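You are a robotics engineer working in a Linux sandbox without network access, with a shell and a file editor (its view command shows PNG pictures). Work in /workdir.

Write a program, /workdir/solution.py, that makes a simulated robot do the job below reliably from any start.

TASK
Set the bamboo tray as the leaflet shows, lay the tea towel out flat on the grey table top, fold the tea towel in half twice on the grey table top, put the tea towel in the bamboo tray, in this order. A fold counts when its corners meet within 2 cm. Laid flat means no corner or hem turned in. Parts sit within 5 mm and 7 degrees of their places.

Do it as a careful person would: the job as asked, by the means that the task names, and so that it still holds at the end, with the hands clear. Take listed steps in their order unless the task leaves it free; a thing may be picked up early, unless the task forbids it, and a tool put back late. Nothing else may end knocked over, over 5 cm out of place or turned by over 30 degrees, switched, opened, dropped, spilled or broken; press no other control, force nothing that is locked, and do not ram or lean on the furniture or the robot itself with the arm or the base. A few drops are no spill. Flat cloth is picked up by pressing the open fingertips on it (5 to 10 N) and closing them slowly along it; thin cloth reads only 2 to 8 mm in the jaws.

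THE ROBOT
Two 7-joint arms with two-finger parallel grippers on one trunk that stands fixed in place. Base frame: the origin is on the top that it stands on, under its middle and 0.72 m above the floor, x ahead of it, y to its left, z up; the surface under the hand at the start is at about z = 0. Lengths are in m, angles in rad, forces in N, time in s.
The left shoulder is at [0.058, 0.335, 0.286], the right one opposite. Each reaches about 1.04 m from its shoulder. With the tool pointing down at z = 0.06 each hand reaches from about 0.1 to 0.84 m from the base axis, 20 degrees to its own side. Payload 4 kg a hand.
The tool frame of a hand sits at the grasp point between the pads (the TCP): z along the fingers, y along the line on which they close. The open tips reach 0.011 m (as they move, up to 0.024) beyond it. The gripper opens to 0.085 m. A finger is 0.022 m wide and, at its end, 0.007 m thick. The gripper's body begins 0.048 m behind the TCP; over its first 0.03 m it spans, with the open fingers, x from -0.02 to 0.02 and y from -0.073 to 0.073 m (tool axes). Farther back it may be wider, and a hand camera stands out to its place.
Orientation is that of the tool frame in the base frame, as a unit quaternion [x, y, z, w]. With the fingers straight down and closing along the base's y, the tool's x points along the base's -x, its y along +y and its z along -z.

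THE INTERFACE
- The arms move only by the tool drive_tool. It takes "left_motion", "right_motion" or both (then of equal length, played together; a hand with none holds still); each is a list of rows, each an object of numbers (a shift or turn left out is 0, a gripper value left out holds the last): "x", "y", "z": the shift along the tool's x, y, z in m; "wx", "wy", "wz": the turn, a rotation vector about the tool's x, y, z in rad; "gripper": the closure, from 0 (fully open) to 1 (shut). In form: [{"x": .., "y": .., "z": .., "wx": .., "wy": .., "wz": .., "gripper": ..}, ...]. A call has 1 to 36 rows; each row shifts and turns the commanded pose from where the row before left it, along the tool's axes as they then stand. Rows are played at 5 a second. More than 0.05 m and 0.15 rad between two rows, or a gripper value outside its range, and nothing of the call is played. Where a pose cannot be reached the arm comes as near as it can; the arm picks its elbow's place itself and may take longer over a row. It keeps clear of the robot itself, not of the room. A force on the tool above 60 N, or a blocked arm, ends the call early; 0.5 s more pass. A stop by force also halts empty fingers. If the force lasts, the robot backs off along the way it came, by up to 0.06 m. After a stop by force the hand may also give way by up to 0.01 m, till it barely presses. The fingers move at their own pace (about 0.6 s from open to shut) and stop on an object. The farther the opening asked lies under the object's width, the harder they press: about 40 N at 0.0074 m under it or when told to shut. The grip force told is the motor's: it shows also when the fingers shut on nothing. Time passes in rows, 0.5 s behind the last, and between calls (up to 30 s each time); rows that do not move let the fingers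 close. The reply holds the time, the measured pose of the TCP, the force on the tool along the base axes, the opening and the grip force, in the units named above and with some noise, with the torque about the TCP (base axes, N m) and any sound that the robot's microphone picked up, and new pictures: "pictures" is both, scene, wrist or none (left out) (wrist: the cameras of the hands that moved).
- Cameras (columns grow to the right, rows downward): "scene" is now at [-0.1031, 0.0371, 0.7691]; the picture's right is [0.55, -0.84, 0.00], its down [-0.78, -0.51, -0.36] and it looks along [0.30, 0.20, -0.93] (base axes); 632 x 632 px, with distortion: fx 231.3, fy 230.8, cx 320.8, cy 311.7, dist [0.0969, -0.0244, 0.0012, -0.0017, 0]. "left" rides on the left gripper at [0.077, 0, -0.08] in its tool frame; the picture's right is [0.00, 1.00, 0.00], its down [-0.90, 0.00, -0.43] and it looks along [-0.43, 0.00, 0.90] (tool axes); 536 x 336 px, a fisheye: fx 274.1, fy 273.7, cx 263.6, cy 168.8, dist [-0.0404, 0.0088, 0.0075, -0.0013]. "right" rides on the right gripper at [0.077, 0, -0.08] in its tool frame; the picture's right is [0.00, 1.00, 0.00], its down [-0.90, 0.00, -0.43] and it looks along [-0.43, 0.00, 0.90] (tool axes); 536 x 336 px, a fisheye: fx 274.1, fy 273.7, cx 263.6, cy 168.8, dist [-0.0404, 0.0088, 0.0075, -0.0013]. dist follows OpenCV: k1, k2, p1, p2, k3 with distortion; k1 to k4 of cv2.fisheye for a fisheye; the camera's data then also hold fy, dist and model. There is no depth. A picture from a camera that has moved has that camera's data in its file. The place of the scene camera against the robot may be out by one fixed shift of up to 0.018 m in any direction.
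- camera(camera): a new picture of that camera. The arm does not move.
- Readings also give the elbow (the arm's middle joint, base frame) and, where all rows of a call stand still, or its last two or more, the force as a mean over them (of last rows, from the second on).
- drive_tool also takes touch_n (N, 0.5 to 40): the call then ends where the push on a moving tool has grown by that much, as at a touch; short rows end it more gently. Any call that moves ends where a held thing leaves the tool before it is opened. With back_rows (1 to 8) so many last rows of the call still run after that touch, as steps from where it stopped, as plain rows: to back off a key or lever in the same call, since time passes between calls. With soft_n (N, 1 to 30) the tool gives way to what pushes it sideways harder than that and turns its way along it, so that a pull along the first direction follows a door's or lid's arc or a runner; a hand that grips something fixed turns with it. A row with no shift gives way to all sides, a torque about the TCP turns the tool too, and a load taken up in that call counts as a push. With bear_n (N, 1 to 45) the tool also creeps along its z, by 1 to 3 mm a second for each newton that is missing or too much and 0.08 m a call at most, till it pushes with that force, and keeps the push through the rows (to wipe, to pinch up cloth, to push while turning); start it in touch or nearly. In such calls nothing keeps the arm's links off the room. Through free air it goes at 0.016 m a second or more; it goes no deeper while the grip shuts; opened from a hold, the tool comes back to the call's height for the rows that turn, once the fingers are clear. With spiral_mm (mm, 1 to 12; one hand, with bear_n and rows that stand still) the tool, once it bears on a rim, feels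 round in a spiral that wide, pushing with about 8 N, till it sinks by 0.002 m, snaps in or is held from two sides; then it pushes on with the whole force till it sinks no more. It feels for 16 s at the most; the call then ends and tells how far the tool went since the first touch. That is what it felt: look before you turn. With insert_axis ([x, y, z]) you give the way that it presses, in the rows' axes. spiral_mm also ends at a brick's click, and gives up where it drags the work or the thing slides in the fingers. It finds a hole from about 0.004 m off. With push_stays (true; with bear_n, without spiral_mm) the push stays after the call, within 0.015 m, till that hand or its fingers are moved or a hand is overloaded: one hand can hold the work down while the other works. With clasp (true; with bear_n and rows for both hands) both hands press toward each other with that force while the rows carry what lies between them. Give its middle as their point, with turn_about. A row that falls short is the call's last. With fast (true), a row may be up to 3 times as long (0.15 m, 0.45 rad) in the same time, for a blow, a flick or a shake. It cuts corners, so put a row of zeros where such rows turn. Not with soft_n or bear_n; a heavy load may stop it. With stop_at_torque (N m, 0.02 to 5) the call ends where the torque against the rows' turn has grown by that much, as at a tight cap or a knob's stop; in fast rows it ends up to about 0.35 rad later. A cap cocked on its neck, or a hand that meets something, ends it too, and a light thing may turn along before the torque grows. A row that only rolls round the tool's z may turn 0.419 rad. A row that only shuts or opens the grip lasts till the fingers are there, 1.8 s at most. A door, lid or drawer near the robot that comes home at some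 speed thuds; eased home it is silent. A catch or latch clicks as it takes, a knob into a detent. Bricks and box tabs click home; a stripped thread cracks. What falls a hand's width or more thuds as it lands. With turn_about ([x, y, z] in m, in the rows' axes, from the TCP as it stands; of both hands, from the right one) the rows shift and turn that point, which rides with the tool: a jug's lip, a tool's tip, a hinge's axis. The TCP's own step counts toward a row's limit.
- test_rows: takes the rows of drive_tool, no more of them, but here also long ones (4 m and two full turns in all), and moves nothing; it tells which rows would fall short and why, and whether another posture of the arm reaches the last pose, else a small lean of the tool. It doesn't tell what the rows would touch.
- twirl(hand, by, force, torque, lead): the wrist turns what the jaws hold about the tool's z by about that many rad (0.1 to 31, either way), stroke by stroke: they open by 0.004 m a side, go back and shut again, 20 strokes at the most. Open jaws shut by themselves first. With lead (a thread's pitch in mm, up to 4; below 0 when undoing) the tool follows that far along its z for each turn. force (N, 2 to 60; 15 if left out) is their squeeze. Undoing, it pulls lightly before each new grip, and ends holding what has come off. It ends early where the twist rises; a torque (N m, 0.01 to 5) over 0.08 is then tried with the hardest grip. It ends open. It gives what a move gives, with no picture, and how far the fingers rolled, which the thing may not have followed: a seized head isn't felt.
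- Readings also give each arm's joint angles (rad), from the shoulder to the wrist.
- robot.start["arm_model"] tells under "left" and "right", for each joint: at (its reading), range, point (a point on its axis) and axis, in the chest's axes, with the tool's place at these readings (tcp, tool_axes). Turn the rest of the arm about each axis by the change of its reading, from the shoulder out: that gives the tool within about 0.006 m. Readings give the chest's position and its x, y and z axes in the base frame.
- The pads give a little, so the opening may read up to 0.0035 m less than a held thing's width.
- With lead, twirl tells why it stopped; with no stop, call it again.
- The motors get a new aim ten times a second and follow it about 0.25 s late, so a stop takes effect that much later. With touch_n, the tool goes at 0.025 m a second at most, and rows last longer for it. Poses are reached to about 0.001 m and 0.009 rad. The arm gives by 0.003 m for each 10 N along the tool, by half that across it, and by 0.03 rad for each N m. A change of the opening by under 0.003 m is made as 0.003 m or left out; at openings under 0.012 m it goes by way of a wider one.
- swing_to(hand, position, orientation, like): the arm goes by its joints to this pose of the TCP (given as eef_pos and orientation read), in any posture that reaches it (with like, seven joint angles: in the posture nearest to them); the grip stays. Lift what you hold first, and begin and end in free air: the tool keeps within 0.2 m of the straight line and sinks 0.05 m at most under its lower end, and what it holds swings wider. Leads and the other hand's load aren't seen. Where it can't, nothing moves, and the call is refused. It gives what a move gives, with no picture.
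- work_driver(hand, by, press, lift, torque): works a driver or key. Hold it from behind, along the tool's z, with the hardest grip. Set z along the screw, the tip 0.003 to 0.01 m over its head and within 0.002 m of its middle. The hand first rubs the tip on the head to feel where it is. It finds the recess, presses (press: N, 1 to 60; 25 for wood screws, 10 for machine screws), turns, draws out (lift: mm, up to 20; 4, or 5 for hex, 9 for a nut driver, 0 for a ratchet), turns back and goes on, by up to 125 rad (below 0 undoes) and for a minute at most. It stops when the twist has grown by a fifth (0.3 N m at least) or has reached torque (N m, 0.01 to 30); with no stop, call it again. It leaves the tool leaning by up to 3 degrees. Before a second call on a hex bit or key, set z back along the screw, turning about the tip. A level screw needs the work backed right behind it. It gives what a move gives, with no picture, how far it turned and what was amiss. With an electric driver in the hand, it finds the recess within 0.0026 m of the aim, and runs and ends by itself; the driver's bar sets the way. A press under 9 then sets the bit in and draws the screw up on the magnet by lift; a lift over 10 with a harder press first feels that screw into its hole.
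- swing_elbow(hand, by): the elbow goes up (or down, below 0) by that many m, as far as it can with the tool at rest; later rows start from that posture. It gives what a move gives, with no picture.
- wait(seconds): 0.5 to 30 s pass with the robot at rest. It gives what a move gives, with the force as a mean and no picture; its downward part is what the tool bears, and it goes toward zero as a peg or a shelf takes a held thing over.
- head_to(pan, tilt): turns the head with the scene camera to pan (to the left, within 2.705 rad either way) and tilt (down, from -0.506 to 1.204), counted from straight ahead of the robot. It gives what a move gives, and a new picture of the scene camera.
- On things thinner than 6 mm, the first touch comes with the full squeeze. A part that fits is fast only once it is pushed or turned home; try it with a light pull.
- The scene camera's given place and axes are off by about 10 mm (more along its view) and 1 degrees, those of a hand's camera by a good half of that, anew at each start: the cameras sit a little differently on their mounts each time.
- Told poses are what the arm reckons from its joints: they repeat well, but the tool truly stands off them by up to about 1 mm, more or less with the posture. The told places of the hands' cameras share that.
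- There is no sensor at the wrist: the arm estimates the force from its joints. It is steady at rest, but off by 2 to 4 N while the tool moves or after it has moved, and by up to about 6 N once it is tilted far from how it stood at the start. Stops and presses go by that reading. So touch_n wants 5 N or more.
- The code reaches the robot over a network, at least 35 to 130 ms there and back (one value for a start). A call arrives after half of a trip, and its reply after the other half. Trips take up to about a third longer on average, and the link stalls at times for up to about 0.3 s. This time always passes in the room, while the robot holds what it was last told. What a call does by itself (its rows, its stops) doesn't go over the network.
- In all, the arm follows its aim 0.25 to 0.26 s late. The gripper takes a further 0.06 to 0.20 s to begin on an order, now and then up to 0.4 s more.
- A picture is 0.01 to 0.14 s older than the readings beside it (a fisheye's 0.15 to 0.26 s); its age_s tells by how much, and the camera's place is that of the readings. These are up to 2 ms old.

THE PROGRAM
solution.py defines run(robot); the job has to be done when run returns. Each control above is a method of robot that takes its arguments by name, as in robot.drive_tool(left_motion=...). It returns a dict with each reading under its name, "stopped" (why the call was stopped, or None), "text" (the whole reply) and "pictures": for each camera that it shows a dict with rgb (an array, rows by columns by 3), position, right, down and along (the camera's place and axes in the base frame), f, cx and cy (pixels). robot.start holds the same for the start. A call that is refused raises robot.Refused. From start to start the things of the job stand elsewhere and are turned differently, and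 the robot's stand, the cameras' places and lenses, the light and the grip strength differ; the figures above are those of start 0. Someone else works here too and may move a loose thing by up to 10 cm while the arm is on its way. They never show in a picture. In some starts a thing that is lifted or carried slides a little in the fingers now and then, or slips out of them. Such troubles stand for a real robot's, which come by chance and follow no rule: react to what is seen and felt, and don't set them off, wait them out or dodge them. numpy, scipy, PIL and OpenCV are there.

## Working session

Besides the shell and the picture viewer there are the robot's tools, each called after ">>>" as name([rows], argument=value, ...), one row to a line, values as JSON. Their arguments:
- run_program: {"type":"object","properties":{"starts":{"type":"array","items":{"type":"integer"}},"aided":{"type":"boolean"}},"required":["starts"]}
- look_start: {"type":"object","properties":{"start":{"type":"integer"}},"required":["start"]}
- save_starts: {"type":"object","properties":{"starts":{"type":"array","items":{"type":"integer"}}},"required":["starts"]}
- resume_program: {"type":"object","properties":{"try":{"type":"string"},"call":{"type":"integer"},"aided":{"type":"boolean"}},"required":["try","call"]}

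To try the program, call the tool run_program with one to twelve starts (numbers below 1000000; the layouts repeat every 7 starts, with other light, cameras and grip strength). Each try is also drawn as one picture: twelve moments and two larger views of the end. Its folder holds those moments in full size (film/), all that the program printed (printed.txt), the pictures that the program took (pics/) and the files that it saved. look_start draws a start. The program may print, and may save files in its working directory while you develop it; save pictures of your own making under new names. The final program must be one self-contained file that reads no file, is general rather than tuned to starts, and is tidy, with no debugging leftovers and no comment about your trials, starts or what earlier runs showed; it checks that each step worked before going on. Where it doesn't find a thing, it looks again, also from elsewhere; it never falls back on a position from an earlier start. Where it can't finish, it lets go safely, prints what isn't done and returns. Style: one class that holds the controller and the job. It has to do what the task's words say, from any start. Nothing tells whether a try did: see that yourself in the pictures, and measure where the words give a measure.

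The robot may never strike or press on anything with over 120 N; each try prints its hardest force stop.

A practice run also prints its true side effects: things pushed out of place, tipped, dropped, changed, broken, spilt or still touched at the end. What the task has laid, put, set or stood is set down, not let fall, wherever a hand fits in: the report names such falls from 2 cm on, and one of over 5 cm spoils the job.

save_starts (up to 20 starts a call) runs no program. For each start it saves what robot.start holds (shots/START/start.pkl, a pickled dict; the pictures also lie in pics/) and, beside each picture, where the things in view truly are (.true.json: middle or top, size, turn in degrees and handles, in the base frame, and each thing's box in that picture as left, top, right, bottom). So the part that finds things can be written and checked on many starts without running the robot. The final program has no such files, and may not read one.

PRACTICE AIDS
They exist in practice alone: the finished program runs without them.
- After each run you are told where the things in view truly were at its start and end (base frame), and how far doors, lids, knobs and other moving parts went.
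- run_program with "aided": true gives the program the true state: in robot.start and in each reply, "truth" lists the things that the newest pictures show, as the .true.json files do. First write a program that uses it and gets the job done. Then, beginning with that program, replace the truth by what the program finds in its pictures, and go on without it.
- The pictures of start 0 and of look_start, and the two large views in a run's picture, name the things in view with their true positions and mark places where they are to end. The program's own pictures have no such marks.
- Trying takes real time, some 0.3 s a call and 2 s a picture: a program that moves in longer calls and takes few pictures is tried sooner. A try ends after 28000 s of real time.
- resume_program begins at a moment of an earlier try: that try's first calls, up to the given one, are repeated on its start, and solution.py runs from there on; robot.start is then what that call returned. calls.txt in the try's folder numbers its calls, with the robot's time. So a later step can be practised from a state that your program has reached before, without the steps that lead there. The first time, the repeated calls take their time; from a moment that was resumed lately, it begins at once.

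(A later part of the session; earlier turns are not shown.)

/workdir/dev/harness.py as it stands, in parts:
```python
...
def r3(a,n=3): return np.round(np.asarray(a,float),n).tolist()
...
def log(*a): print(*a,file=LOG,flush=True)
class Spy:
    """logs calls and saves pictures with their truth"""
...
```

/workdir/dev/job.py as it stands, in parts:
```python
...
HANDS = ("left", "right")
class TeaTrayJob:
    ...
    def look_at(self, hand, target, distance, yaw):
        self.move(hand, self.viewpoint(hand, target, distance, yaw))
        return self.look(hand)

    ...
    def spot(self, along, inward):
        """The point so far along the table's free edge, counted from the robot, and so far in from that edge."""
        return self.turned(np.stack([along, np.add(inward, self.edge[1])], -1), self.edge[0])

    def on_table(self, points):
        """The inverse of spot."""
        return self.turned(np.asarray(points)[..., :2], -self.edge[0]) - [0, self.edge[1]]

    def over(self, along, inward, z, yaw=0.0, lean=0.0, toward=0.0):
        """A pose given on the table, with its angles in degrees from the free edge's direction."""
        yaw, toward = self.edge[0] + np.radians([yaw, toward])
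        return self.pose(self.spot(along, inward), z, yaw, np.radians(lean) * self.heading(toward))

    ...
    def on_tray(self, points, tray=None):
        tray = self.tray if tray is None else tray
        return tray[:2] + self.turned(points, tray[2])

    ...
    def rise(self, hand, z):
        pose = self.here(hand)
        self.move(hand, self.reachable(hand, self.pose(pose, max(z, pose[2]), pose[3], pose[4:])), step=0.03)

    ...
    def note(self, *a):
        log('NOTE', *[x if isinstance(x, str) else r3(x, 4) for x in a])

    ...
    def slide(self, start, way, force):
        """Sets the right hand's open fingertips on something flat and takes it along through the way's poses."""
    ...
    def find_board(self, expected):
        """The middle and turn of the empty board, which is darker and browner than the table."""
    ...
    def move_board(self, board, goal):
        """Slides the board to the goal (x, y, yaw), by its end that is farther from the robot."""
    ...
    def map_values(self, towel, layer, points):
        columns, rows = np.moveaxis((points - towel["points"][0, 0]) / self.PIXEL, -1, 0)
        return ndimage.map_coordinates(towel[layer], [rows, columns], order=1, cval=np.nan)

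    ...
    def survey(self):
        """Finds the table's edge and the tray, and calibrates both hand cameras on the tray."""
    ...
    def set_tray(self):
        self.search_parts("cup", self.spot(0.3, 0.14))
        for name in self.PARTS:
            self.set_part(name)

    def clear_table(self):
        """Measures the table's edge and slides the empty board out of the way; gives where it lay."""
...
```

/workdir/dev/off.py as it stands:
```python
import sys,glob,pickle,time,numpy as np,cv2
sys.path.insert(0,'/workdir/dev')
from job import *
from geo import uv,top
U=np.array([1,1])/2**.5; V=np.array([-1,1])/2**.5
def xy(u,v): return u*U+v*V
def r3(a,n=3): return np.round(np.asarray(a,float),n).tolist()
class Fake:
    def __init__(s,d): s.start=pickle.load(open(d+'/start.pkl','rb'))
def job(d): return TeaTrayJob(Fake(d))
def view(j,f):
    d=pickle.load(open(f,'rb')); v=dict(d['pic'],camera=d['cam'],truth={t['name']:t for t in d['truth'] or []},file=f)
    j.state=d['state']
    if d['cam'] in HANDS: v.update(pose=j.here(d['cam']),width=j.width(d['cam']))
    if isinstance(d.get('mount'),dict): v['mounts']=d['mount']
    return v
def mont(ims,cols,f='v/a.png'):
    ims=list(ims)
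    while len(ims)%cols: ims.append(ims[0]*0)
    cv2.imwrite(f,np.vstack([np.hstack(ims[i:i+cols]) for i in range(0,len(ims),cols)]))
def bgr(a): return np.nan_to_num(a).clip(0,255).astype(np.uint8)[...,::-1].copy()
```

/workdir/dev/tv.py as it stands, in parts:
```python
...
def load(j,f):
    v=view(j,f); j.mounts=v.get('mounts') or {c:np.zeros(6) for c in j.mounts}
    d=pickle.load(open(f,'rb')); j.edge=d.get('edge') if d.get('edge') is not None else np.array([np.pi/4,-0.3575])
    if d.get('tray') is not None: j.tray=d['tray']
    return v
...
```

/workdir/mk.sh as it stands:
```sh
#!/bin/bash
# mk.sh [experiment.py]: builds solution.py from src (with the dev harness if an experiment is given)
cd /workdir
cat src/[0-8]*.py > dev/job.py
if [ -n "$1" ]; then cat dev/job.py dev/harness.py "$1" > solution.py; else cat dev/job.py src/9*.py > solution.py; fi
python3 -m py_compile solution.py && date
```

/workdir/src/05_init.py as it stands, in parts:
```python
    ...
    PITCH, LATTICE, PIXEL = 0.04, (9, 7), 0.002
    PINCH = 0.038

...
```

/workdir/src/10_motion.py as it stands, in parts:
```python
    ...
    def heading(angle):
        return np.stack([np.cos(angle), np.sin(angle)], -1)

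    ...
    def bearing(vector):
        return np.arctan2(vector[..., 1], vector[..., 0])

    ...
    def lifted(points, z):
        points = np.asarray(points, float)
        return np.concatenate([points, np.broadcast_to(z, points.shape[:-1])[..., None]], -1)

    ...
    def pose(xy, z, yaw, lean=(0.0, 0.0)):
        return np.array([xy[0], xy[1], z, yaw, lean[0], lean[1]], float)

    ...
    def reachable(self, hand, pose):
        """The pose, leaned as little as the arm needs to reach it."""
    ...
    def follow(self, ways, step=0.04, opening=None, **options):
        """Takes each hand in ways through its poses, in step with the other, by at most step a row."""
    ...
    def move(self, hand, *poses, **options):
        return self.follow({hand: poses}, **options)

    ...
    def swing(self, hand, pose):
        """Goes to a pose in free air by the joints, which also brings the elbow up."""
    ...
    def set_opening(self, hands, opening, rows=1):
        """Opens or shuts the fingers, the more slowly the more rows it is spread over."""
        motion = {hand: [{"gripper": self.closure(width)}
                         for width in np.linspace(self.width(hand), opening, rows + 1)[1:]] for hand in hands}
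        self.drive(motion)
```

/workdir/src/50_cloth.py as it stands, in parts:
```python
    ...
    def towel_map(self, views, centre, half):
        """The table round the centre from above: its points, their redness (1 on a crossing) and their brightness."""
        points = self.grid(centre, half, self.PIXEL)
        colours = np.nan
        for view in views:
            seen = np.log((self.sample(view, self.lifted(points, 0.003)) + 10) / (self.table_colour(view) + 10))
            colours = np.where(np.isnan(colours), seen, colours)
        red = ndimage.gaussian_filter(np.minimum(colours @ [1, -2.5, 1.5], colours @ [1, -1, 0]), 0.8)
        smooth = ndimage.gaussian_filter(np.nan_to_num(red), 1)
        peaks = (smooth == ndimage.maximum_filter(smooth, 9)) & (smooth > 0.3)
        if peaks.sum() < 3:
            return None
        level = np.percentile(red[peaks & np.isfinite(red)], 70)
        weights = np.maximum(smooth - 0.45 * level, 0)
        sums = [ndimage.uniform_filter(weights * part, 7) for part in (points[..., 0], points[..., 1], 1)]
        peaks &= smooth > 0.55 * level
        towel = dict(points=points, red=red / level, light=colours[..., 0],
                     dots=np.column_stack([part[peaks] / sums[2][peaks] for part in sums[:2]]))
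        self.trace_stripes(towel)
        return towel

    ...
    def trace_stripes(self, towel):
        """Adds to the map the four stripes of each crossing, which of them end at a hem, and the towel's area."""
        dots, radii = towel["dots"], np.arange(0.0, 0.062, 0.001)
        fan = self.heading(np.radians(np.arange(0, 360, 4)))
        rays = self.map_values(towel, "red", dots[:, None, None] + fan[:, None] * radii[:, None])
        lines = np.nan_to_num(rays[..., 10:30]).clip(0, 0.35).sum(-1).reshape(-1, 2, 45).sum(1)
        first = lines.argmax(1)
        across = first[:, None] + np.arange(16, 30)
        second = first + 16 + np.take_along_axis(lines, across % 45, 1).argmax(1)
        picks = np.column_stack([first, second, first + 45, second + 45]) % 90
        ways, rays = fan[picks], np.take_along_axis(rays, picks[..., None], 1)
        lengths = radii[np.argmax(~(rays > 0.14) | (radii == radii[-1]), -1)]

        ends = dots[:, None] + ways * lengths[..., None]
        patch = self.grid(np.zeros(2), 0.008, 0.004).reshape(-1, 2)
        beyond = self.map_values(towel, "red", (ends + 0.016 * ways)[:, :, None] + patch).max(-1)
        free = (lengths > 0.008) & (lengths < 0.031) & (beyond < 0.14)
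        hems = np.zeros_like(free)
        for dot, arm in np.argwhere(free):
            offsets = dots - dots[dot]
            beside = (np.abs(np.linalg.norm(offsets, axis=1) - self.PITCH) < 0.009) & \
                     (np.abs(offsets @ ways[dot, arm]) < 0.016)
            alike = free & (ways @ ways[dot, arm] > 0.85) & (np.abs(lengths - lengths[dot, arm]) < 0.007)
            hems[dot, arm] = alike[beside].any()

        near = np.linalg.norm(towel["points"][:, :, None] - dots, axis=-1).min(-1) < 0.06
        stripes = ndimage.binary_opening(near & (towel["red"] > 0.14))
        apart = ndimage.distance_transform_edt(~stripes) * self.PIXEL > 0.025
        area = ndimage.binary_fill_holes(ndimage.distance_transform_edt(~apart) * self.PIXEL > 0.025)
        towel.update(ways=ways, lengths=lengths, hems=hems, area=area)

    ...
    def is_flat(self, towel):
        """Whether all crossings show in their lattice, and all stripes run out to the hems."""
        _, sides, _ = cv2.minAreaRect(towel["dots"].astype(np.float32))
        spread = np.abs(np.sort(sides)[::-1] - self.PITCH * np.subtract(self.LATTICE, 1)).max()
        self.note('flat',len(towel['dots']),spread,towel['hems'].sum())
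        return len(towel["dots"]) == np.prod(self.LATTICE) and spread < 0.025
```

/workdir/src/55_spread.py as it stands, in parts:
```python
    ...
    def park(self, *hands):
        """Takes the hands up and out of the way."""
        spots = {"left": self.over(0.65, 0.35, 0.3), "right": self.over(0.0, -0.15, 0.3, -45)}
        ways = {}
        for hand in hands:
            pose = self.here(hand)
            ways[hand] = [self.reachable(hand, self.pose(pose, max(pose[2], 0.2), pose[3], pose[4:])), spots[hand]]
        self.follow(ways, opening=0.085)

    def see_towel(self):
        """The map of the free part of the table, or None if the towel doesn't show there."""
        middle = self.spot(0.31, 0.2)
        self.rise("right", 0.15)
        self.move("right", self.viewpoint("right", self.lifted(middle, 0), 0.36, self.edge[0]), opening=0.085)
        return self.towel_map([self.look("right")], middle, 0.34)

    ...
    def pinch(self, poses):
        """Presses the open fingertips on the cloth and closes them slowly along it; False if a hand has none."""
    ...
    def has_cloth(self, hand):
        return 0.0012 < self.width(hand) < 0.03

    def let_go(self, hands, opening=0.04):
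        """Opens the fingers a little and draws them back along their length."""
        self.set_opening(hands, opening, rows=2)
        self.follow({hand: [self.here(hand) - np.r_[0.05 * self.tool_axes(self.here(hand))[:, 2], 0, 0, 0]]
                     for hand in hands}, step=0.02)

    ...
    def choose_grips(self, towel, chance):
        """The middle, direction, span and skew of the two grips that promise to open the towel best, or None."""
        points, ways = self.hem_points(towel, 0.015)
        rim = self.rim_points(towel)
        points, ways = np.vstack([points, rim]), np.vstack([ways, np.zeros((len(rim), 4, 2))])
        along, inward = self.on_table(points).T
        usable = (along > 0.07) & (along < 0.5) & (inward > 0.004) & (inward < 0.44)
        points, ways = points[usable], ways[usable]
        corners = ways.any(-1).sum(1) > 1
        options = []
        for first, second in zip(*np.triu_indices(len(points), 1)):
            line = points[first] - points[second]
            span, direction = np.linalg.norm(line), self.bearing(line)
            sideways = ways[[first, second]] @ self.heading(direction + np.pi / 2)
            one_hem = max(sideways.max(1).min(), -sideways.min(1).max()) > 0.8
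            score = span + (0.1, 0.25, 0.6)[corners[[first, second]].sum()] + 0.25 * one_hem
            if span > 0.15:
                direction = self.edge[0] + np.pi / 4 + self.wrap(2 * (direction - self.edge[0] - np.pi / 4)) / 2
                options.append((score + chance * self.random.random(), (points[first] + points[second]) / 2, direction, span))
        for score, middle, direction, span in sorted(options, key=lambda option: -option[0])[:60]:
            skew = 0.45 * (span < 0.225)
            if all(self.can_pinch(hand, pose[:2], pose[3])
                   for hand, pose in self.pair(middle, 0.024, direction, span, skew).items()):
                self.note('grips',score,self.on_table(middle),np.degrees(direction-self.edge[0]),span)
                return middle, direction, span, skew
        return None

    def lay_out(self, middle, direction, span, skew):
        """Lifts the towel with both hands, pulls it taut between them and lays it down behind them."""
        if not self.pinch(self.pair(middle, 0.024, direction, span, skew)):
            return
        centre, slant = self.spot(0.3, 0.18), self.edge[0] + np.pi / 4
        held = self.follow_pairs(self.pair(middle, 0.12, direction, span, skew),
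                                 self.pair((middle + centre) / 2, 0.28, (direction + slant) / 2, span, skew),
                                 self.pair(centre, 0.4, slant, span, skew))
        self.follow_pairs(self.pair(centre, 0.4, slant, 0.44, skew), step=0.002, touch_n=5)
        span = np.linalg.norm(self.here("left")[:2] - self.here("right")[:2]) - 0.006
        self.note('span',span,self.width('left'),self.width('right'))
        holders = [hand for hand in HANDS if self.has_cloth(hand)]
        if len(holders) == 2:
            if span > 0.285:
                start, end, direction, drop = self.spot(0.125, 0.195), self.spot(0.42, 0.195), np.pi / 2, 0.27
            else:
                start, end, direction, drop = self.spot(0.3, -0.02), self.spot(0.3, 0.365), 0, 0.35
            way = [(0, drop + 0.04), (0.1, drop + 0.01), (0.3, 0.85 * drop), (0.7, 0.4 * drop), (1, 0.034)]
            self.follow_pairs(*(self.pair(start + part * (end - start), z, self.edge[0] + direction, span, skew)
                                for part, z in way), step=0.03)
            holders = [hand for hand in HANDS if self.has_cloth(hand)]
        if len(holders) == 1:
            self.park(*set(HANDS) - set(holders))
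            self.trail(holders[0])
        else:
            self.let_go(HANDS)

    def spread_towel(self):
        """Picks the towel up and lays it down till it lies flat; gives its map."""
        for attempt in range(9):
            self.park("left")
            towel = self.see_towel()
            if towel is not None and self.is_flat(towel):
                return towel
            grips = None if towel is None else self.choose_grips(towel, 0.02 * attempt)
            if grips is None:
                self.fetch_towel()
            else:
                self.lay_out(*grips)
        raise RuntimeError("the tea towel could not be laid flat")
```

View /workdir/v/a.png

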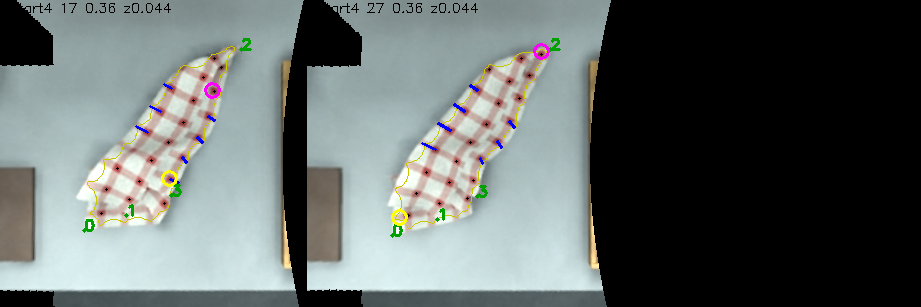

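```bash
cd /workdir && grep -E "^(13|15|23|25|33|36|38) " runs/034_start4/log.txt | cut -c1-220; python3 dev/tv.py 1 runs/034_start4/p0040_right.pkl; python3 - <<'E'
import cv2,pickle,numpy as np
a=cv2.imread('/workdir/v/a.png'); b=pickle.load(open('/workdir/runs/034_start4/p0040_right.pkl','rb'))['pic']['rgb'][...,::-1]
b=cv2.resize(b,(int(536*a.shape[0]/336),a.shape[0])); cv2.imwrite('/workdir/v/a.png',np.hstack([a,b]))
E
```

```text
13 drive_tool t344/87  l[0.6511, -0.0098, 0.2985] w0.0851 F[-0.5, -2.5, 0.8] q[-0.3, 0.3, -0.0, 1.5, 0.0, 1.3, -0.5] 
15 drive_tool t349/91  r[0.3493, -0.1608, 0.3607] w0.0851 F[-2.2, -2.5, -1.1] q[1.3, 0.7, 0.8, 0.9, -0.5, 1.8, 0.1] 
23 drive_tool t370/150  l[0.65, -0.0134, 0.3006] w0.0851 F[-3.2, -2.0, -0.6] q[-0.3, 0.3, -0.0, 1.5, 0.0, 1.3, -0.5] 
25 drive_tool t375/154  r[0.3504, -0.1613, 0.3597] w0.0851 F[-1.9, -1.5, 0.5] q[1.3, 0.7, 0.8, 0.9, -0.5, 1.8, 0.1] 
33 drive_tool t414/258  l[0.4213, 0.0512, 0.0337] w0.0015 F[-1.9, -3.6, -0.5] q[-2.6, -0.7, -2.2, 2.5, -0.9, 0.7, 2.0] r[0.4184, -0.3828, 0.0326] w0.0027 F[-2.2, -1.8, -0.9] q[0.9, 1.1, 0.6, 1.1, -0.6, 1.1, 2.1] 
36 drive_tool t421/269  l[0.6495, -0.0098, 0.3004] w0.0847 F[-0.7, -2.5, 1.1] q[-2.6, -0.8, -1.5, 1.5, -0.8, 1.7, 0.3] 
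38 drive_tool t425/273  r[0.3645, -0.205, 0.3172] w0.0851 F[-1.9, -1.0, -0.4] q[1.3, 0.7, 1.0, 1.0, -0.6, 1.7, 0.6]  right hand out of reach, approached as far as the arm can: row 11 (row 11: the arm would meet the other
runs/034_start4/p0040_right.pkl (41, np.int64(16)) 0.23
```

View /workdir/v/a.png

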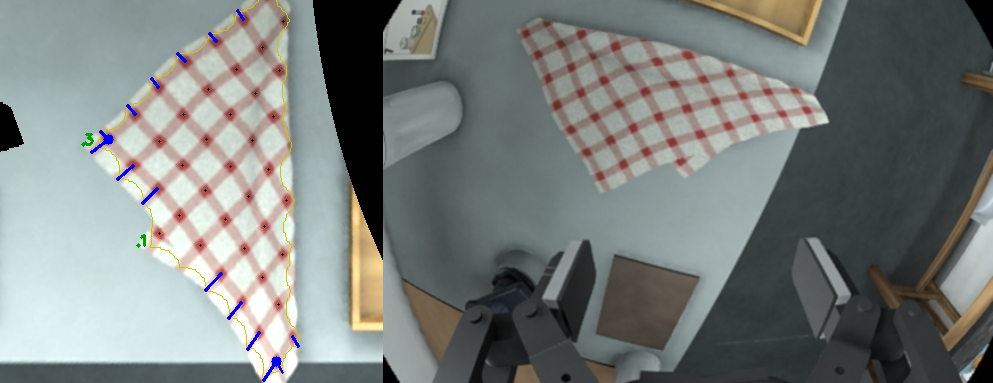

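```bash
cd /workdir && for r in 025 026 029; do echo == $r; grep -v " wait " runs/${r}_start5/log.txt | sed 's/drive_tool//; s/stopped in row \([0-9]*\) (\([a-z]*\) hand): the force on the tool.*/touch\1/; s, q\[[^]]*\],,g; s, F\[[^]]*\],,g' | tr -d ',' | cut -c1-170; done
```

```text
== 025
1 camera scene towel [[0.459 -0.342 0.002] [0.183 -0.337 0.001] [0.196 0.018 0.014] [0.452 0.009 0.002]] 0.99 0.018
2  t413/3  l[0.4373 -0.0094 0.0366] w0.0367 r[0.4447 -0.3239 0.0351] w0.0361 
3  t414/6 {'touch_n': 5} l[0.4383 -0.0092 0.0288] w0.0367 r[0.4446 -0.324 0.0291] w0.0361 
4  t422/30 {'bear_n': 8} l[0.439 -0.0095 0.0256] w0.0029 r[0.446 -0.3241 0.025] w0.0033 
5 camera scene towel [[0.448 -0.34 0.001] [0.199 -0.339 0.001] [0.206 0.017 0.014] [0.439 0.009 0.002]] 0.94 0.017
6  t426/49  l[0.2256 -0.0012 0.0314] w0.0029 r[0.2179 -0.3214 0.0289] w0.0029 
7 camera scene towel [[0.227 -0.337 0.006] [0.201 -0.338 0.001] [0.204 0.017 0.014] [0.233 0.021 0.012]] 0.5 0.026
8  t428/56  l[0.2257 -0.001 0.0316] w0.0249 r[0.218 -0.3219 0.0294] w0.0249 
9  t429/61  l[0.2109 -0.0057 0.0746] w0.0249 r[0.2046 -0.3225 0.0727] w0.0249 
== 026
1  t435/4  l[0.6493 0.0004 0.2494] w0.0851 r[0.3004 -0.2497 0.2184] w0.0851 
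2  t437/6  r[0.2799 -0.1991 0.2505] w0.0851 
4 camera right towel [[0.187 -0.338 0.013] [0.195 -0.337 0.001] [0.203 0.016 0.013] [0.214 0.013 0.023]] 0.51 0.023
5  t440/10  r[0.2524 -0.2782 0.0405] w0.0851 
6  t442/14 {'touch_n': 5} r[0.2536 -0.2777 0.0132] w0.0851 touch10
7  t444/16 {'bear_n': 4} r[0.2537 -0.2776 0.0129] w0.0851 
8  t445/22 {'bear_n': 4} r[0.253 -0.3227 0.0131] w0.0856 
9  t447/24  r[0.2519 -0.3499 0.148] w0.0851 
11 camera right towel [[0.186 -0.383 0.009] [0.194 -0.381 -0.003] [0.208 -0.025 0.013] [0.218 -0.029 0.023]] 0.52 0.023
12  t453/29  r[0.243 -0.4305 0.012] w0.0451 
14 camera right towel [[0.186 -0.383 0.009] [0.194 -0.381 -0.003] [0.208 -0.025 0.013] [0.218 -0.029 0.023]] 0.52 0.023
15  t455/32  r[0.2433 -0.3854 0.0075] w0.0451 
16  t457/36  r[0.2434 -0.3858 0.0076] w0.0029 
18 camera right towel [[0.187 -0.383 0.01] [0.196 -0.381 -0.001] [0.208 -0.025 0.013] [0.218 -0.029 0.023]] 0.52 0.023
19  t464/62  r[0.2437 -0.0504 0.0343] w0.0029 
21 camera right towel [[0.199 -0.029 0.037] [0.2 -0.059 0.033] [0.214 -0.018 0.004] [0.211 -0.02 0.012]] 0.27 0.037
22  t467/70  r[0.2438 -0.0508 0.0346] w0.0396 
23  t468/73  r[0.2437 -0.0508 0.0846] w0.0396 
24  t472/76  r[0.2532 -0.1002 0.1806] w0.0851 
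26 camera right towel [[0.197 -0.004 0.003] [0.2 -0.016 0.01] [0.212 -0.018 0.001] [0.208 -0.018 0.002]] 0.27 0.026
== 029
1  t474/2  r[0.2705 -0.0904 0.049] w0.0851 
2  t477/8 {'touch_n': 5} r[0.2707 -0.0897 0.0149] w0.0851 touch12
3  t478/12 {'bear_n': 4} r[0.2705 -0.0901 0.0149] w0.0851 
4  t486/45 {'bear_n': 4} r[0.2698 -0.2514 0.0144] w0.0856 
5  t488/52 {'bear_n': 4} r[0.2702 -0.3115 0.0146] w0.0851 
6  t491/57  r[0.2695 -0.2992 0.1678] w0.0847 
8 camera right towel [[0.344 -0.397 -0.002] [0.341 -0.386 0.007] [0.328 -0.383 -0.003] [0.333 -0.383 -0.002]] 0.28 0.021
9  t496/61  r[0.2698 -0.4402 0.0119] w0.0651 
11 camera right towel [[0.344 -0.397 -0.002] [0.341 -0.386 0.007] [0.328 -0.383 -0.003] [0.333 -0.383 -0.002]] 0.28 0.021
12  t498/64  r[0.2695 -0.3856 0.0054] w0.0649 
13  t500/69  r[0.2705 -0.3856 0.0076] w0.0044 
15 camera right towel [[0.344 -0.398 0.003] [0.341 -0.386 0.009] [0.329 -0.384 0.0] [0.332 -0.383 0.001]] 0.28 0.021
16  t508/101  r[0.7714 -0.1865 0.2244] w0.0044 
18 camera right towel [[0.752 -0.257 0.217] [0.772 -0.259 0.229] [0.748 -0.221 0.217] [0.766 -0.244 0.214]] 0.11 0.231
19  t514/126  r[0.6206 -0.1841 0.1054] w0.0044 
20 camera scene towel [[0.592 -0.244 0.088] [0.612 -0.251 0.096] [0.608 -0.232 0.087] [0.609 -0.234 0.086]] 0.22 0.107
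21  t515/137  r[0.5655 -0.1843 0.0401] w0.0044 
23 camera right towel [[0.549 -0.261 0.034] [0.564 -0.258 0.033] [0.561 -0.243 0.026] [0.561 -0.245 0.027]] 0.27 0.039
24 camera scene towel [[0.549 -0.261 0.034] [0.564 -0.258 0.032] [0.561 -0.243 0.026] [0.561 -0.245 0.027]] 0.27 0.039
25  t518/147  r[0.5655 -0.1845 0.0398] w0.0253 
26  t519/151  r[0.529 -0.1841 0.0756] w0.0253 
27  t521/153  r[0.5011 -0.1997 0.1802] w0.0851 
29 camera right towel [[0.546 -0.263 0.009] [0.561 -0.262 0.015] [0.557 -0.243 0.007] [0.556 -0.246 0.009]] 0.29 0.023
```

```bash
cd /workdir && python3 - <<'E'
s=open('src/55_spread.py').read()
s=s.replace('''        spots = {"left": self.over(0.65, 0.35, 0.3), "right": self.over(0.0, -0.15, 0.3, -45)}''','''        spots = {"left": self.over(0.68, 0.34, 0.33), "right": self.over(0.0, -0.15, 0.3, -45)}''')
s=s.replace('''        self.follow(ways, opening=0.085)
''','''        self.follow(ways, opening=0.085)
        for hand in hands:
            if abs(self.state[hand + "_joint angles"][2]) > 0.9:
                self.swing(hand, spots[hand])
''')
s=s.replace('''                start, end, direction, drop = self.spot(0.125, 0.195), self.spot(0.42, 0.195), np.pi / 2, 0.27
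''','''                inward = 0.357 - span / 2
                start, end, direction, drop = self.spot(0.125, inward), self.spot(0.42, inward), np.pi / 2, 0.27
''')
s=s.replace('''            score = span + (0.1, 0.25, 0.6)[corners[[first, second]].sum()] + 0.25 * one_hem''','''            score = span + ((0, 0.08), (0.1, 0.35), (0.4, 0.7))[corners[[first, second]].sum()][int(one_hem)]''')
s=s.replace('''        for attempt in range(9):
            self.park("left")
            towel = self.see_towel()
            if towel is not None and self.is_flat(towel):
                return towel
''','''        for attempt in range(10):
            self.park("left")
            towel = self.see_towel()
            if towel is not None and self.is_flat(towel) and self.lies_ready(towel):
                return towel
''')
s=s.replace('''    def spread_towel(self):''','''    def lies_ready(self, towel):
        """Whether the flat towel lies on the free table, with its long sides across the table's edge."""
        along, inward = self.on_table(self.towel_corners(towel, self.margins(towel))).T
        self.note('ready',along,inward)
        return 0.11 < along.min() < along.max() < 0.46 and 0.0 < inward.min() < inward.max() < 0.42 \\
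            and np.ptp(inward) > np.ptp(along) + 0.04

    def spread_towel(self):''')
open('src/55_spread.py','w').write(s)
s=open('src/50_cloth.py').read()
s=s.replace("area=area)","stripes=stripes, area=area)")
s+='''
    def towel_axes(self, towel):
        """Unit vectors along the stripes: the first near the table edge's direction, the second pointing inward."""
        turns = np.exp(4j * (self.bearing(towel["ways"]) - self.edge[0]))
        return self.heading(self.edge[0] + np.angle(turns.sum()) / 4 + np.array([0, np.pi / 2]))

    def margins(self, towel):
        """How far the hems lie beyond the outer crossings: for each of the towel's axes, backward and forward."""
        margins = []
        for axis in self.towel_axes(towel):
            for way in (-axis, axis):
                outer = towel["dots"] @ way > np.max(towel["dots"] @ way) - 0.025
                margins.append(np.median(towel["lengths"][outer, np.argmax(towel["ways"][outer] @ way, 1)]))
        return np.reshape(margins, (2, 2))

    def towel_corners(self, towel, margins):
        """The corners of the top layer, indexed by the low (0) or high (1) end of each of the towel's axes."""
        axes, corners = self.towel_axes(towel), np.zeros((2, 2, 2))
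        for ends in np.ndindex(2, 2):
            ways = axes * (2 * np.array(ends) - 1)[:, None]
            corners[ends] = towel["dots"][np.argmax(towel["dots"] @ ways.sum(0))] + margins[(0, 1), ends] @ ways
        return corners

    def towel_bounds(self, towel):
        """The towel's axes, and the least and the greatest coordinates along them that any layer reaches."""
        axes = self.towel_axes(towel)
        return axes, *np.percentile(towel["points"][towel["stripes"]] @ axes.T, (0.2, 99.8), axis=0)
'''
open('src/50_cloth.py','w').write(s)
E
cat > src/60_fold.py <<'E'

    # ------------------------------------------------------------------ folding the towel

    def fold_lengthwise(self, towel, margins):
        """Takes the long hem next to the tray over to the other one with both hands."""
        corners, (across, lengthwise) = self.towel_corners(towel, margins), self.towel_axes(towel)
        starts, ways = {}, {}
        for hand, end, inward in (("left", 1, -lengthwise), ("right", 0, lengthwise)):
            start = corners[1, end] + 0.018 * inward - 0.014 * across
            goal = corners[0, end] + 0.018 * inward + 0.039 * across
            starts[hand] = self.pose(start, 0, self.bearing(inward))
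            ways[hand] = [self.reachable(hand, self.pose(start + part * (goal - start), z, starts[hand][3], lean * across))
                          for part, z, lean in ((0.1, 0.06, 0), (0.3, 0.118, 0), (0.5, 0.139, 0.1), (0.75, 0.113, 0.22),
                                                (0.93, 0.065, 0.31), (1, 0.034, 0.31))]
        if not self.pinch(starts):
            return False
        self.follow(ways, step=0.02)
        self.let_go(HANDS, 0.025)
        return True

    def tipped(self, point, z, way, lean):
        """A pose for the right hand, tipped by lean degrees along the way, with the fingers closing along it."""
        return self.pose(point, z, self.bearing(way) - np.pi / 2, np.radians(lean) * way)

    def grip_overhang(self, point, way, opening):
        """Grips all layers where the towel stands out over the table's edge at this point."""
        self.rise("right", 0.12)
        self.move("right", self.tipped(point - 0.075 * way, 0.12, way, 45), self.tipped(point - 0.05 * way, 0.012, way, 78),
                  opening=opening)
        self.move("right", self.tipped(point, 0.0065, way, 78), step=0.015)
        self.set_opening(["right"], 0, rows=3)
        if self.has_cloth("right"):
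            return True
        self.let_go(["right"], opening)
        self.move("right", self.tipped(point - 0.075 * way, 0.12, way, 45))
        return False

    def at_edge(self, point, way, inward):
        """The point, moved along the way till it is so far in from the table's edge."""
        return point + way * (inward - self.on_table(point)[1]) / (way @ self.heading(self.edge[0] + np.pi / 2))

    def fold_crosswise(self, strip, margins):
        """Draws the strip's end a little over the table's edge, grips it there and takes it to the other end."""
        (across, lengthwise), low, high = self.towel_bounds(strip)
        end = (low[0] + high[0]) / 2 * across + low[1] * lengthwise
        yaw = self.bearing(-lengthwise)
        self.slide(self.pose(end + 0.06 * lengthwise, 0, yaw),
                   [self.pose(self.at_edge(end, lengthwise, -self.OVERHANG) + 0.06 * lengthwise, 0, yaw)], 4)
        strip = self.see_towel()
        (across, lengthwise), low, high = self.towel_bounds(strip)
        near, far = self.towel_corners(strip, margins)[0]
        start = self.at_edge(near + 0.05 * across, lengthwise, -self.OVERHANG - 0.002)
        goal = far + 0.046 * across - 0.033 * lengthwise
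        self.note('cross',self.on_table(near),self.on_table(far),self.on_table(start),self.on_table(goal),high-low)
        if not self.grip_overhang(start, lengthwise, 0.045):
            return False
        self.move("right", *(self.tipped(start + part * (goal - start), z, lengthwise, lean) for part, z, lean in (
            (0.05, 0.05, 60), (0.23, 0.13, 40), (0.6, 0.18, 15), (0.87, 0.135, 0), (0.95, 0.075, 0), (1, 0.036, 0))),
            step=0.02)
        self.let_go(["right"])
        return True

    def stow(self, packet):
        """Turns the packet's open end over the table's edge, grips it there and draws it into the tray's recess."""
        axes, low, high = self.towel_bounds(packet)
        middle, inward = (low + high) / 2 @ axes, self.heading(self.edge[0] + np.pi / 2)
        goal = self.spot(0.27, (high - low)[1] / 2 - self.OVERHANG)
        self.slide(self.pose(middle, 0, self.bearing(-axes[1])),
                   [self.pose((middle + goal) / 2, 0, self.edge[0]), self.pose(goal + 0.03 * inward, 0, self.bearing(inward)),
                    self.pose(goal, 0, self.bearing(inward))], 4)
        (across, lengthwise), low, high = self.towel_bounds(self.see_towel())
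        start = self.at_edge((high[0] - 0.048) * across + low[1] * lengthwise, lengthwise, -self.OVERHANG - 0.002)
        self.note('stow',self.on_table(low[1]*lengthwise+high[0]*across),high-low)
        if not self.grip_overhang(start, lengthwise, 0.065):
            return False
        way = self.heading(self.tray[2])
        line = [(0.135, 0.23, 65), (0.125, 0.175, 65), (0.065, 0.16, 65), (-0.015, 0.105, 62), (-0.045, 0.07, 55),
                (-0.07, 0.04, 45)]
        line = [self.tipped(self.on_tray(self.RECESS + [x, -0.015]), z, way, lean) for x, z, lean in line]
        self.move("right", self.tipped(start + 0.015 * lengthwise, 0.08, lengthwise, 70),
                  self.tipped(start + 0.085 * lengthwise, 0.19, lengthwise, 65),
                  self.tipped(self.on_tray(self.RECESS - [0.185, 0.03]), 0.23, (way + lengthwise) / np.linalg.norm(way + lengthwise), 65),
                  line[0])
        self.move("right", *line[1:], step=0.02)
        self.let_go(["right"], 0.025)
        return True
E
sed -i 's/    PINCH = 0.038/    PINCH, OVERHANG = 0.038, 0.0235/' src/05_init.py
cat > dev/e25.py <<'E'
def run(robot):
    r=Spy(robot); j=r.job=TeaTrayJob(r); L='left'; R='right'
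    j.survey(); j.set_tray(); home=j.clear_table(); r.towel=True; log('NOTE TRAYDONE',r.n)
    t=j.spread_towel(); m=j.margins(t); log('NOTE FLAT',r.n,r3(m))
    if not j.fold_lengthwise(t,m): return
    j.park(L); t=j.see_towel(); log('NOTE FOLD1',r.n); m[0]=m[0,::-1]
    if not j.fold_crosswise(t,m): return
    t=j.see_towel(); log('NOTE FOLD2',r.n)
    if not j.stow(t): return
    j.rise(R,0.2); j.look_at(R,j.lifted(j.on_tray(j.RECESS),0),0.25,j.tray[2]-1.5); log('NOTE STOWED',r.n)
    j.move_board(j.find_board(j.spot(0,0.125)),home); j.park(R)
E
./mk.sh dev/e25.py; python3 - <<'E'
import sys; sys.path.insert(0,'/workdir/dev')
from tv import *
j=job('runs/032_start4'); j.note=print
vs=[load(j,f) for f in sorted(glob.glob('runs/033_start5/p0*.pkl'))]
j.tray=np.array([0.56,0.338,np.pi/4])
t=j.towel_map(vs[::-1],j.spot(0.31,0.2),0.34); print(j.is_flat(t), j.margins(t), j.lies_ready(t), j.towel_bounds(t)); print(j.choose_grips(t,0))
E
```

```text
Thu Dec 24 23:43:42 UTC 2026
flat 63 0.008222336173057565 25
ready [[0.18160072 0.45055986]
 [0.18800604 0.46114257]] [[0.02997898 0.02406797]
 [0.37836038 0.37208374]]
True [[0.012 0.017]
 [0.016 0.012]] False (array([[ 0.72205614,  0.69183447],
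       [-0.69183447,  0.72205614]]), array([ 0.18593239, -0.32374212]), array([0.45193392, 0.0246152 ]))
grips 0.6656265784466282 [0.20057712 0.20399712] 89.03165846743472 0.3156265784466283
(array([0.25037237, 0.03328651]), np.float64(2.339293742165273), np.float64(0.3156265784466283), np.float64(0.0))
```

```bash
cd /workdir && python3 - <<'E'
import sys; sys.path.insert(0,'/workdir/dev')
from tv import *
j=job('runs/032_start4'); j.note=print
np.set_printoptions(precision=2,suppress=True,linewidth=200)
for f in ['runs/033_start5/p0010_right.pkl','runs/033_start5/p0007_right.pkl','runs/034_start4/p0040_right.pkl']:
  v=load(j,f); t=j.towel_map([v],j.spot(0.31,0.2),0.34)
  for axis in j.towel_axes(t):
    for way in (-axis,axis):
        outer=t['dots']@way>np.max(t['dots']@way)-0.025; k=np.argmax(t['ways'][outer]@way,1)
        print(t['lengths'][outer,k]*1000, np.nanmedian(j.map_values(t,'red',t['dots'][outer][:,None]+t['ways'][outer,k][:,None]*np.arange(0,0.034,0.002)[:,None]),0))
E
```

```text
[11. 12. 12. 13. 13. 13. 12. 13. 11.] [ 0.98  0.93  0.76  0.52  0.29  0.18  0.13  0.08  0.03  0.   -0.01 -0.01 -0.01 -0.01 -0.01 -0.01 -0.01]
[10. 17. 22. 16. 12. 19. 23. 16. 11.] [0.97 0.87 0.7  0.46 0.28 0.17 0.16 0.15 0.14 0.14 0.13 0.12 0.09 0.05 0.02 0.01 0.  ]
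[3. 4. 2. 2. 2. 3.] [0.9  0.95  nan  nan  nan  nan  nan  nan  nan  nan  nan  nan  nan  nan  nan  nan  nan]
[11. 13. 12. 13. 12. 12. 14.] [ 0.92  0.85  0.69  0.48  0.31  0.2   0.14  0.09  0.04  0.01 -0.01 -0.01 -0.01 -0.01 -0.01 -0.01 -0.01]
[10. 12. 11. 13. 14. 14. 14. 14. 13.] [ 0.98  0.91  0.77  0.57  0.35  0.22  0.15  0.11  0.07  0.03  0.   -0.   -0.   -0.   -0.   -0.   -0.01]
[9. 2.] [0.89 0.8  0.61 0.37 0.22  nan  nan  nan  nan  nan  nan  nan  nan  nan  nan  nan  nan]
[10. 19. 16. 21. 15. 21. 21.] [0.92 0.87 0.7  0.46 0.26 0.18 0.16 0.15 0.15 0.15 0.14 0.12 0.11 0.06 0.02 0.01 0.01]
[11. 12. 13. 12. 13. 14.] [ 0.95  0.9   0.73  0.51  0.31  0.19  0.14  0.09  0.04  0.01 -0.   -0.01 -0.   -0.01 -0.01 -0.   -0.  ]
[26. 13. 22. 23. 25.] [0.95 0.88 0.67 0.44 0.28 0.21 0.18 0.17 0.17 0.17 0.16 0.15 0.12 0.09 0.06 0.03 0.01]
[ 9. 12.] [ 0.8   0.74  0.58  0.38  0.23  0.14  0.08  0.05  0.02 -0.   -0.01 -0.01 -0.01 -0.01 -0.01 -0.01 -0.01]
[14. 12.] [ 0.88  0.81  0.67  0.47  0.3   0.2   0.15  0.11  0.09  0.07  0.06  0.04  0.03  0.02  0.01  0.   -0.  ]
[12. 13. 13. 13. 12. 12. 11.] [ 0.95  0.88  0.7   0.48  0.31  0.2   0.14  0.08  0.04  0.01  0.   -0.   -0.01 -0.01 -0.01 -0.01 -0.01]<stdin>:10: RuntimeWarning: All-NaN slice encountered
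```

```bash
cd /workdir && python3 - <<'E'
s=open('src/50_cloth.py').read()
s=s.replace("their redness (1 on a crossing) and their brightness","their redness and their brightness")
s=s.replace("red=red / level,","red=red,")
s=s.replace("clip(0, 0.35).sum(-1)","clip(0, 0.2).sum(-1)")
s=s.replace('''        lengths = radii[np.argmax(~(rays > 0.14) | (radii == radii[-1]), -1)]
''','''        limit = max(0.03, 0.5 * np.percentile(np.nan_to_num(rays[..., 20]), 65))
        lengths = radii[np.argmax(~(rays > limit) | (radii == radii[-1]), -1)]
''').replace("(beyond < 0.14)","(beyond < 1.2 * limit)").replace('''towel["red"] > 0.14)''','''towel["red"] > limit)''')
s=s.replace("(lengths > 0.008) & (lengths < 0.031)","(lengths > 0.01) & (lengths < 0.032)")
open('src/50_cloth.py','w').write(s)
E
./mk.sh dev/e25.py; python3 - <<'E'
import sys; sys.path.insert(0,'/workdir/dev')
from tv import *
j=job('runs/032_start4'); j.note=print
vs=[load(j,f) for f in sorted(glob.glob('runs/033_start5/p0*.pkl'))]
j.tray=np.array([0.56,0.338,np.pi/4])
t=j.towel_map(vs[::-1],j.spot(0.31,0.2),0.34); print(j.is_flat(t), j.margins(t), j.lies_ready(t), j.towel_bounds(t)); print(j.choose_grips(t,0))
E
sed -i 's/along.max() < 0.46/along.max() < 0.455/' src/55_spread.py
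python3 dev/tv.py 4 $(ls runs/032_start4/p0*left.pkl | tail -2|head -1) $(ls runs/032_start11/p0*left.pkl | tail -2|head -1) runs/016_start5/p0020_right.pkl runs/019_start5/p0019_right.pkl runs/033_start5/p0010_right.pkl runs/034_start4/p00{17,40}_right.pkl runs/026_start5/p0004_right.pkl
```

```text
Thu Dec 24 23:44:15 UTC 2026
flat 63 0.008222336173057565 29
ready [[0.17836634 0.45832297]
 [0.18507083 0.46920486]] [[0.01904561 0.01289952]
 [0.3814238  0.37491209]]
True [[0.015 0.025]
 [0.027 0.015]] False (array([[ 0.72205614,  0.69183447],
       [-0.69183447,  0.72205614]]), array([ 0.18402879, -0.33001521]), array([0.45766715, 0.02605553]))
grips 1.0291665014979057 [0.19830996 0.19939485] 88.8909596258944 0.3291665014979057
(array([0.25202354, 0.0284291 ]), np.float64(2.3368380841266525), np.float64(0.3291665014979057), np.float64(0.0))
runs/032_start4/p0185_left.pkl (24, np.int64(12)) 0.12
runs/032_start11/p0252_left.pkl (25, np.int64(10)) 0.11
runs/016_start5/p0020_right.pkl (29, np.int64(11)) 0.13
runs/019_start5/p0019_right.pkl (29, np.int64(14)) 0.13
runs/033_start5/p0010_right.pkl (62, np.int64(21)) 0.21
runs/034_start4/p0017_right.pkl (21, np.int64(10)) 0.11
runs/034_start4/p0040_right.pkl (41, np.int64(15)) 0.16
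runs/026_start5/p0004_right.pkl (27, np.int64(10)) 0.12
```

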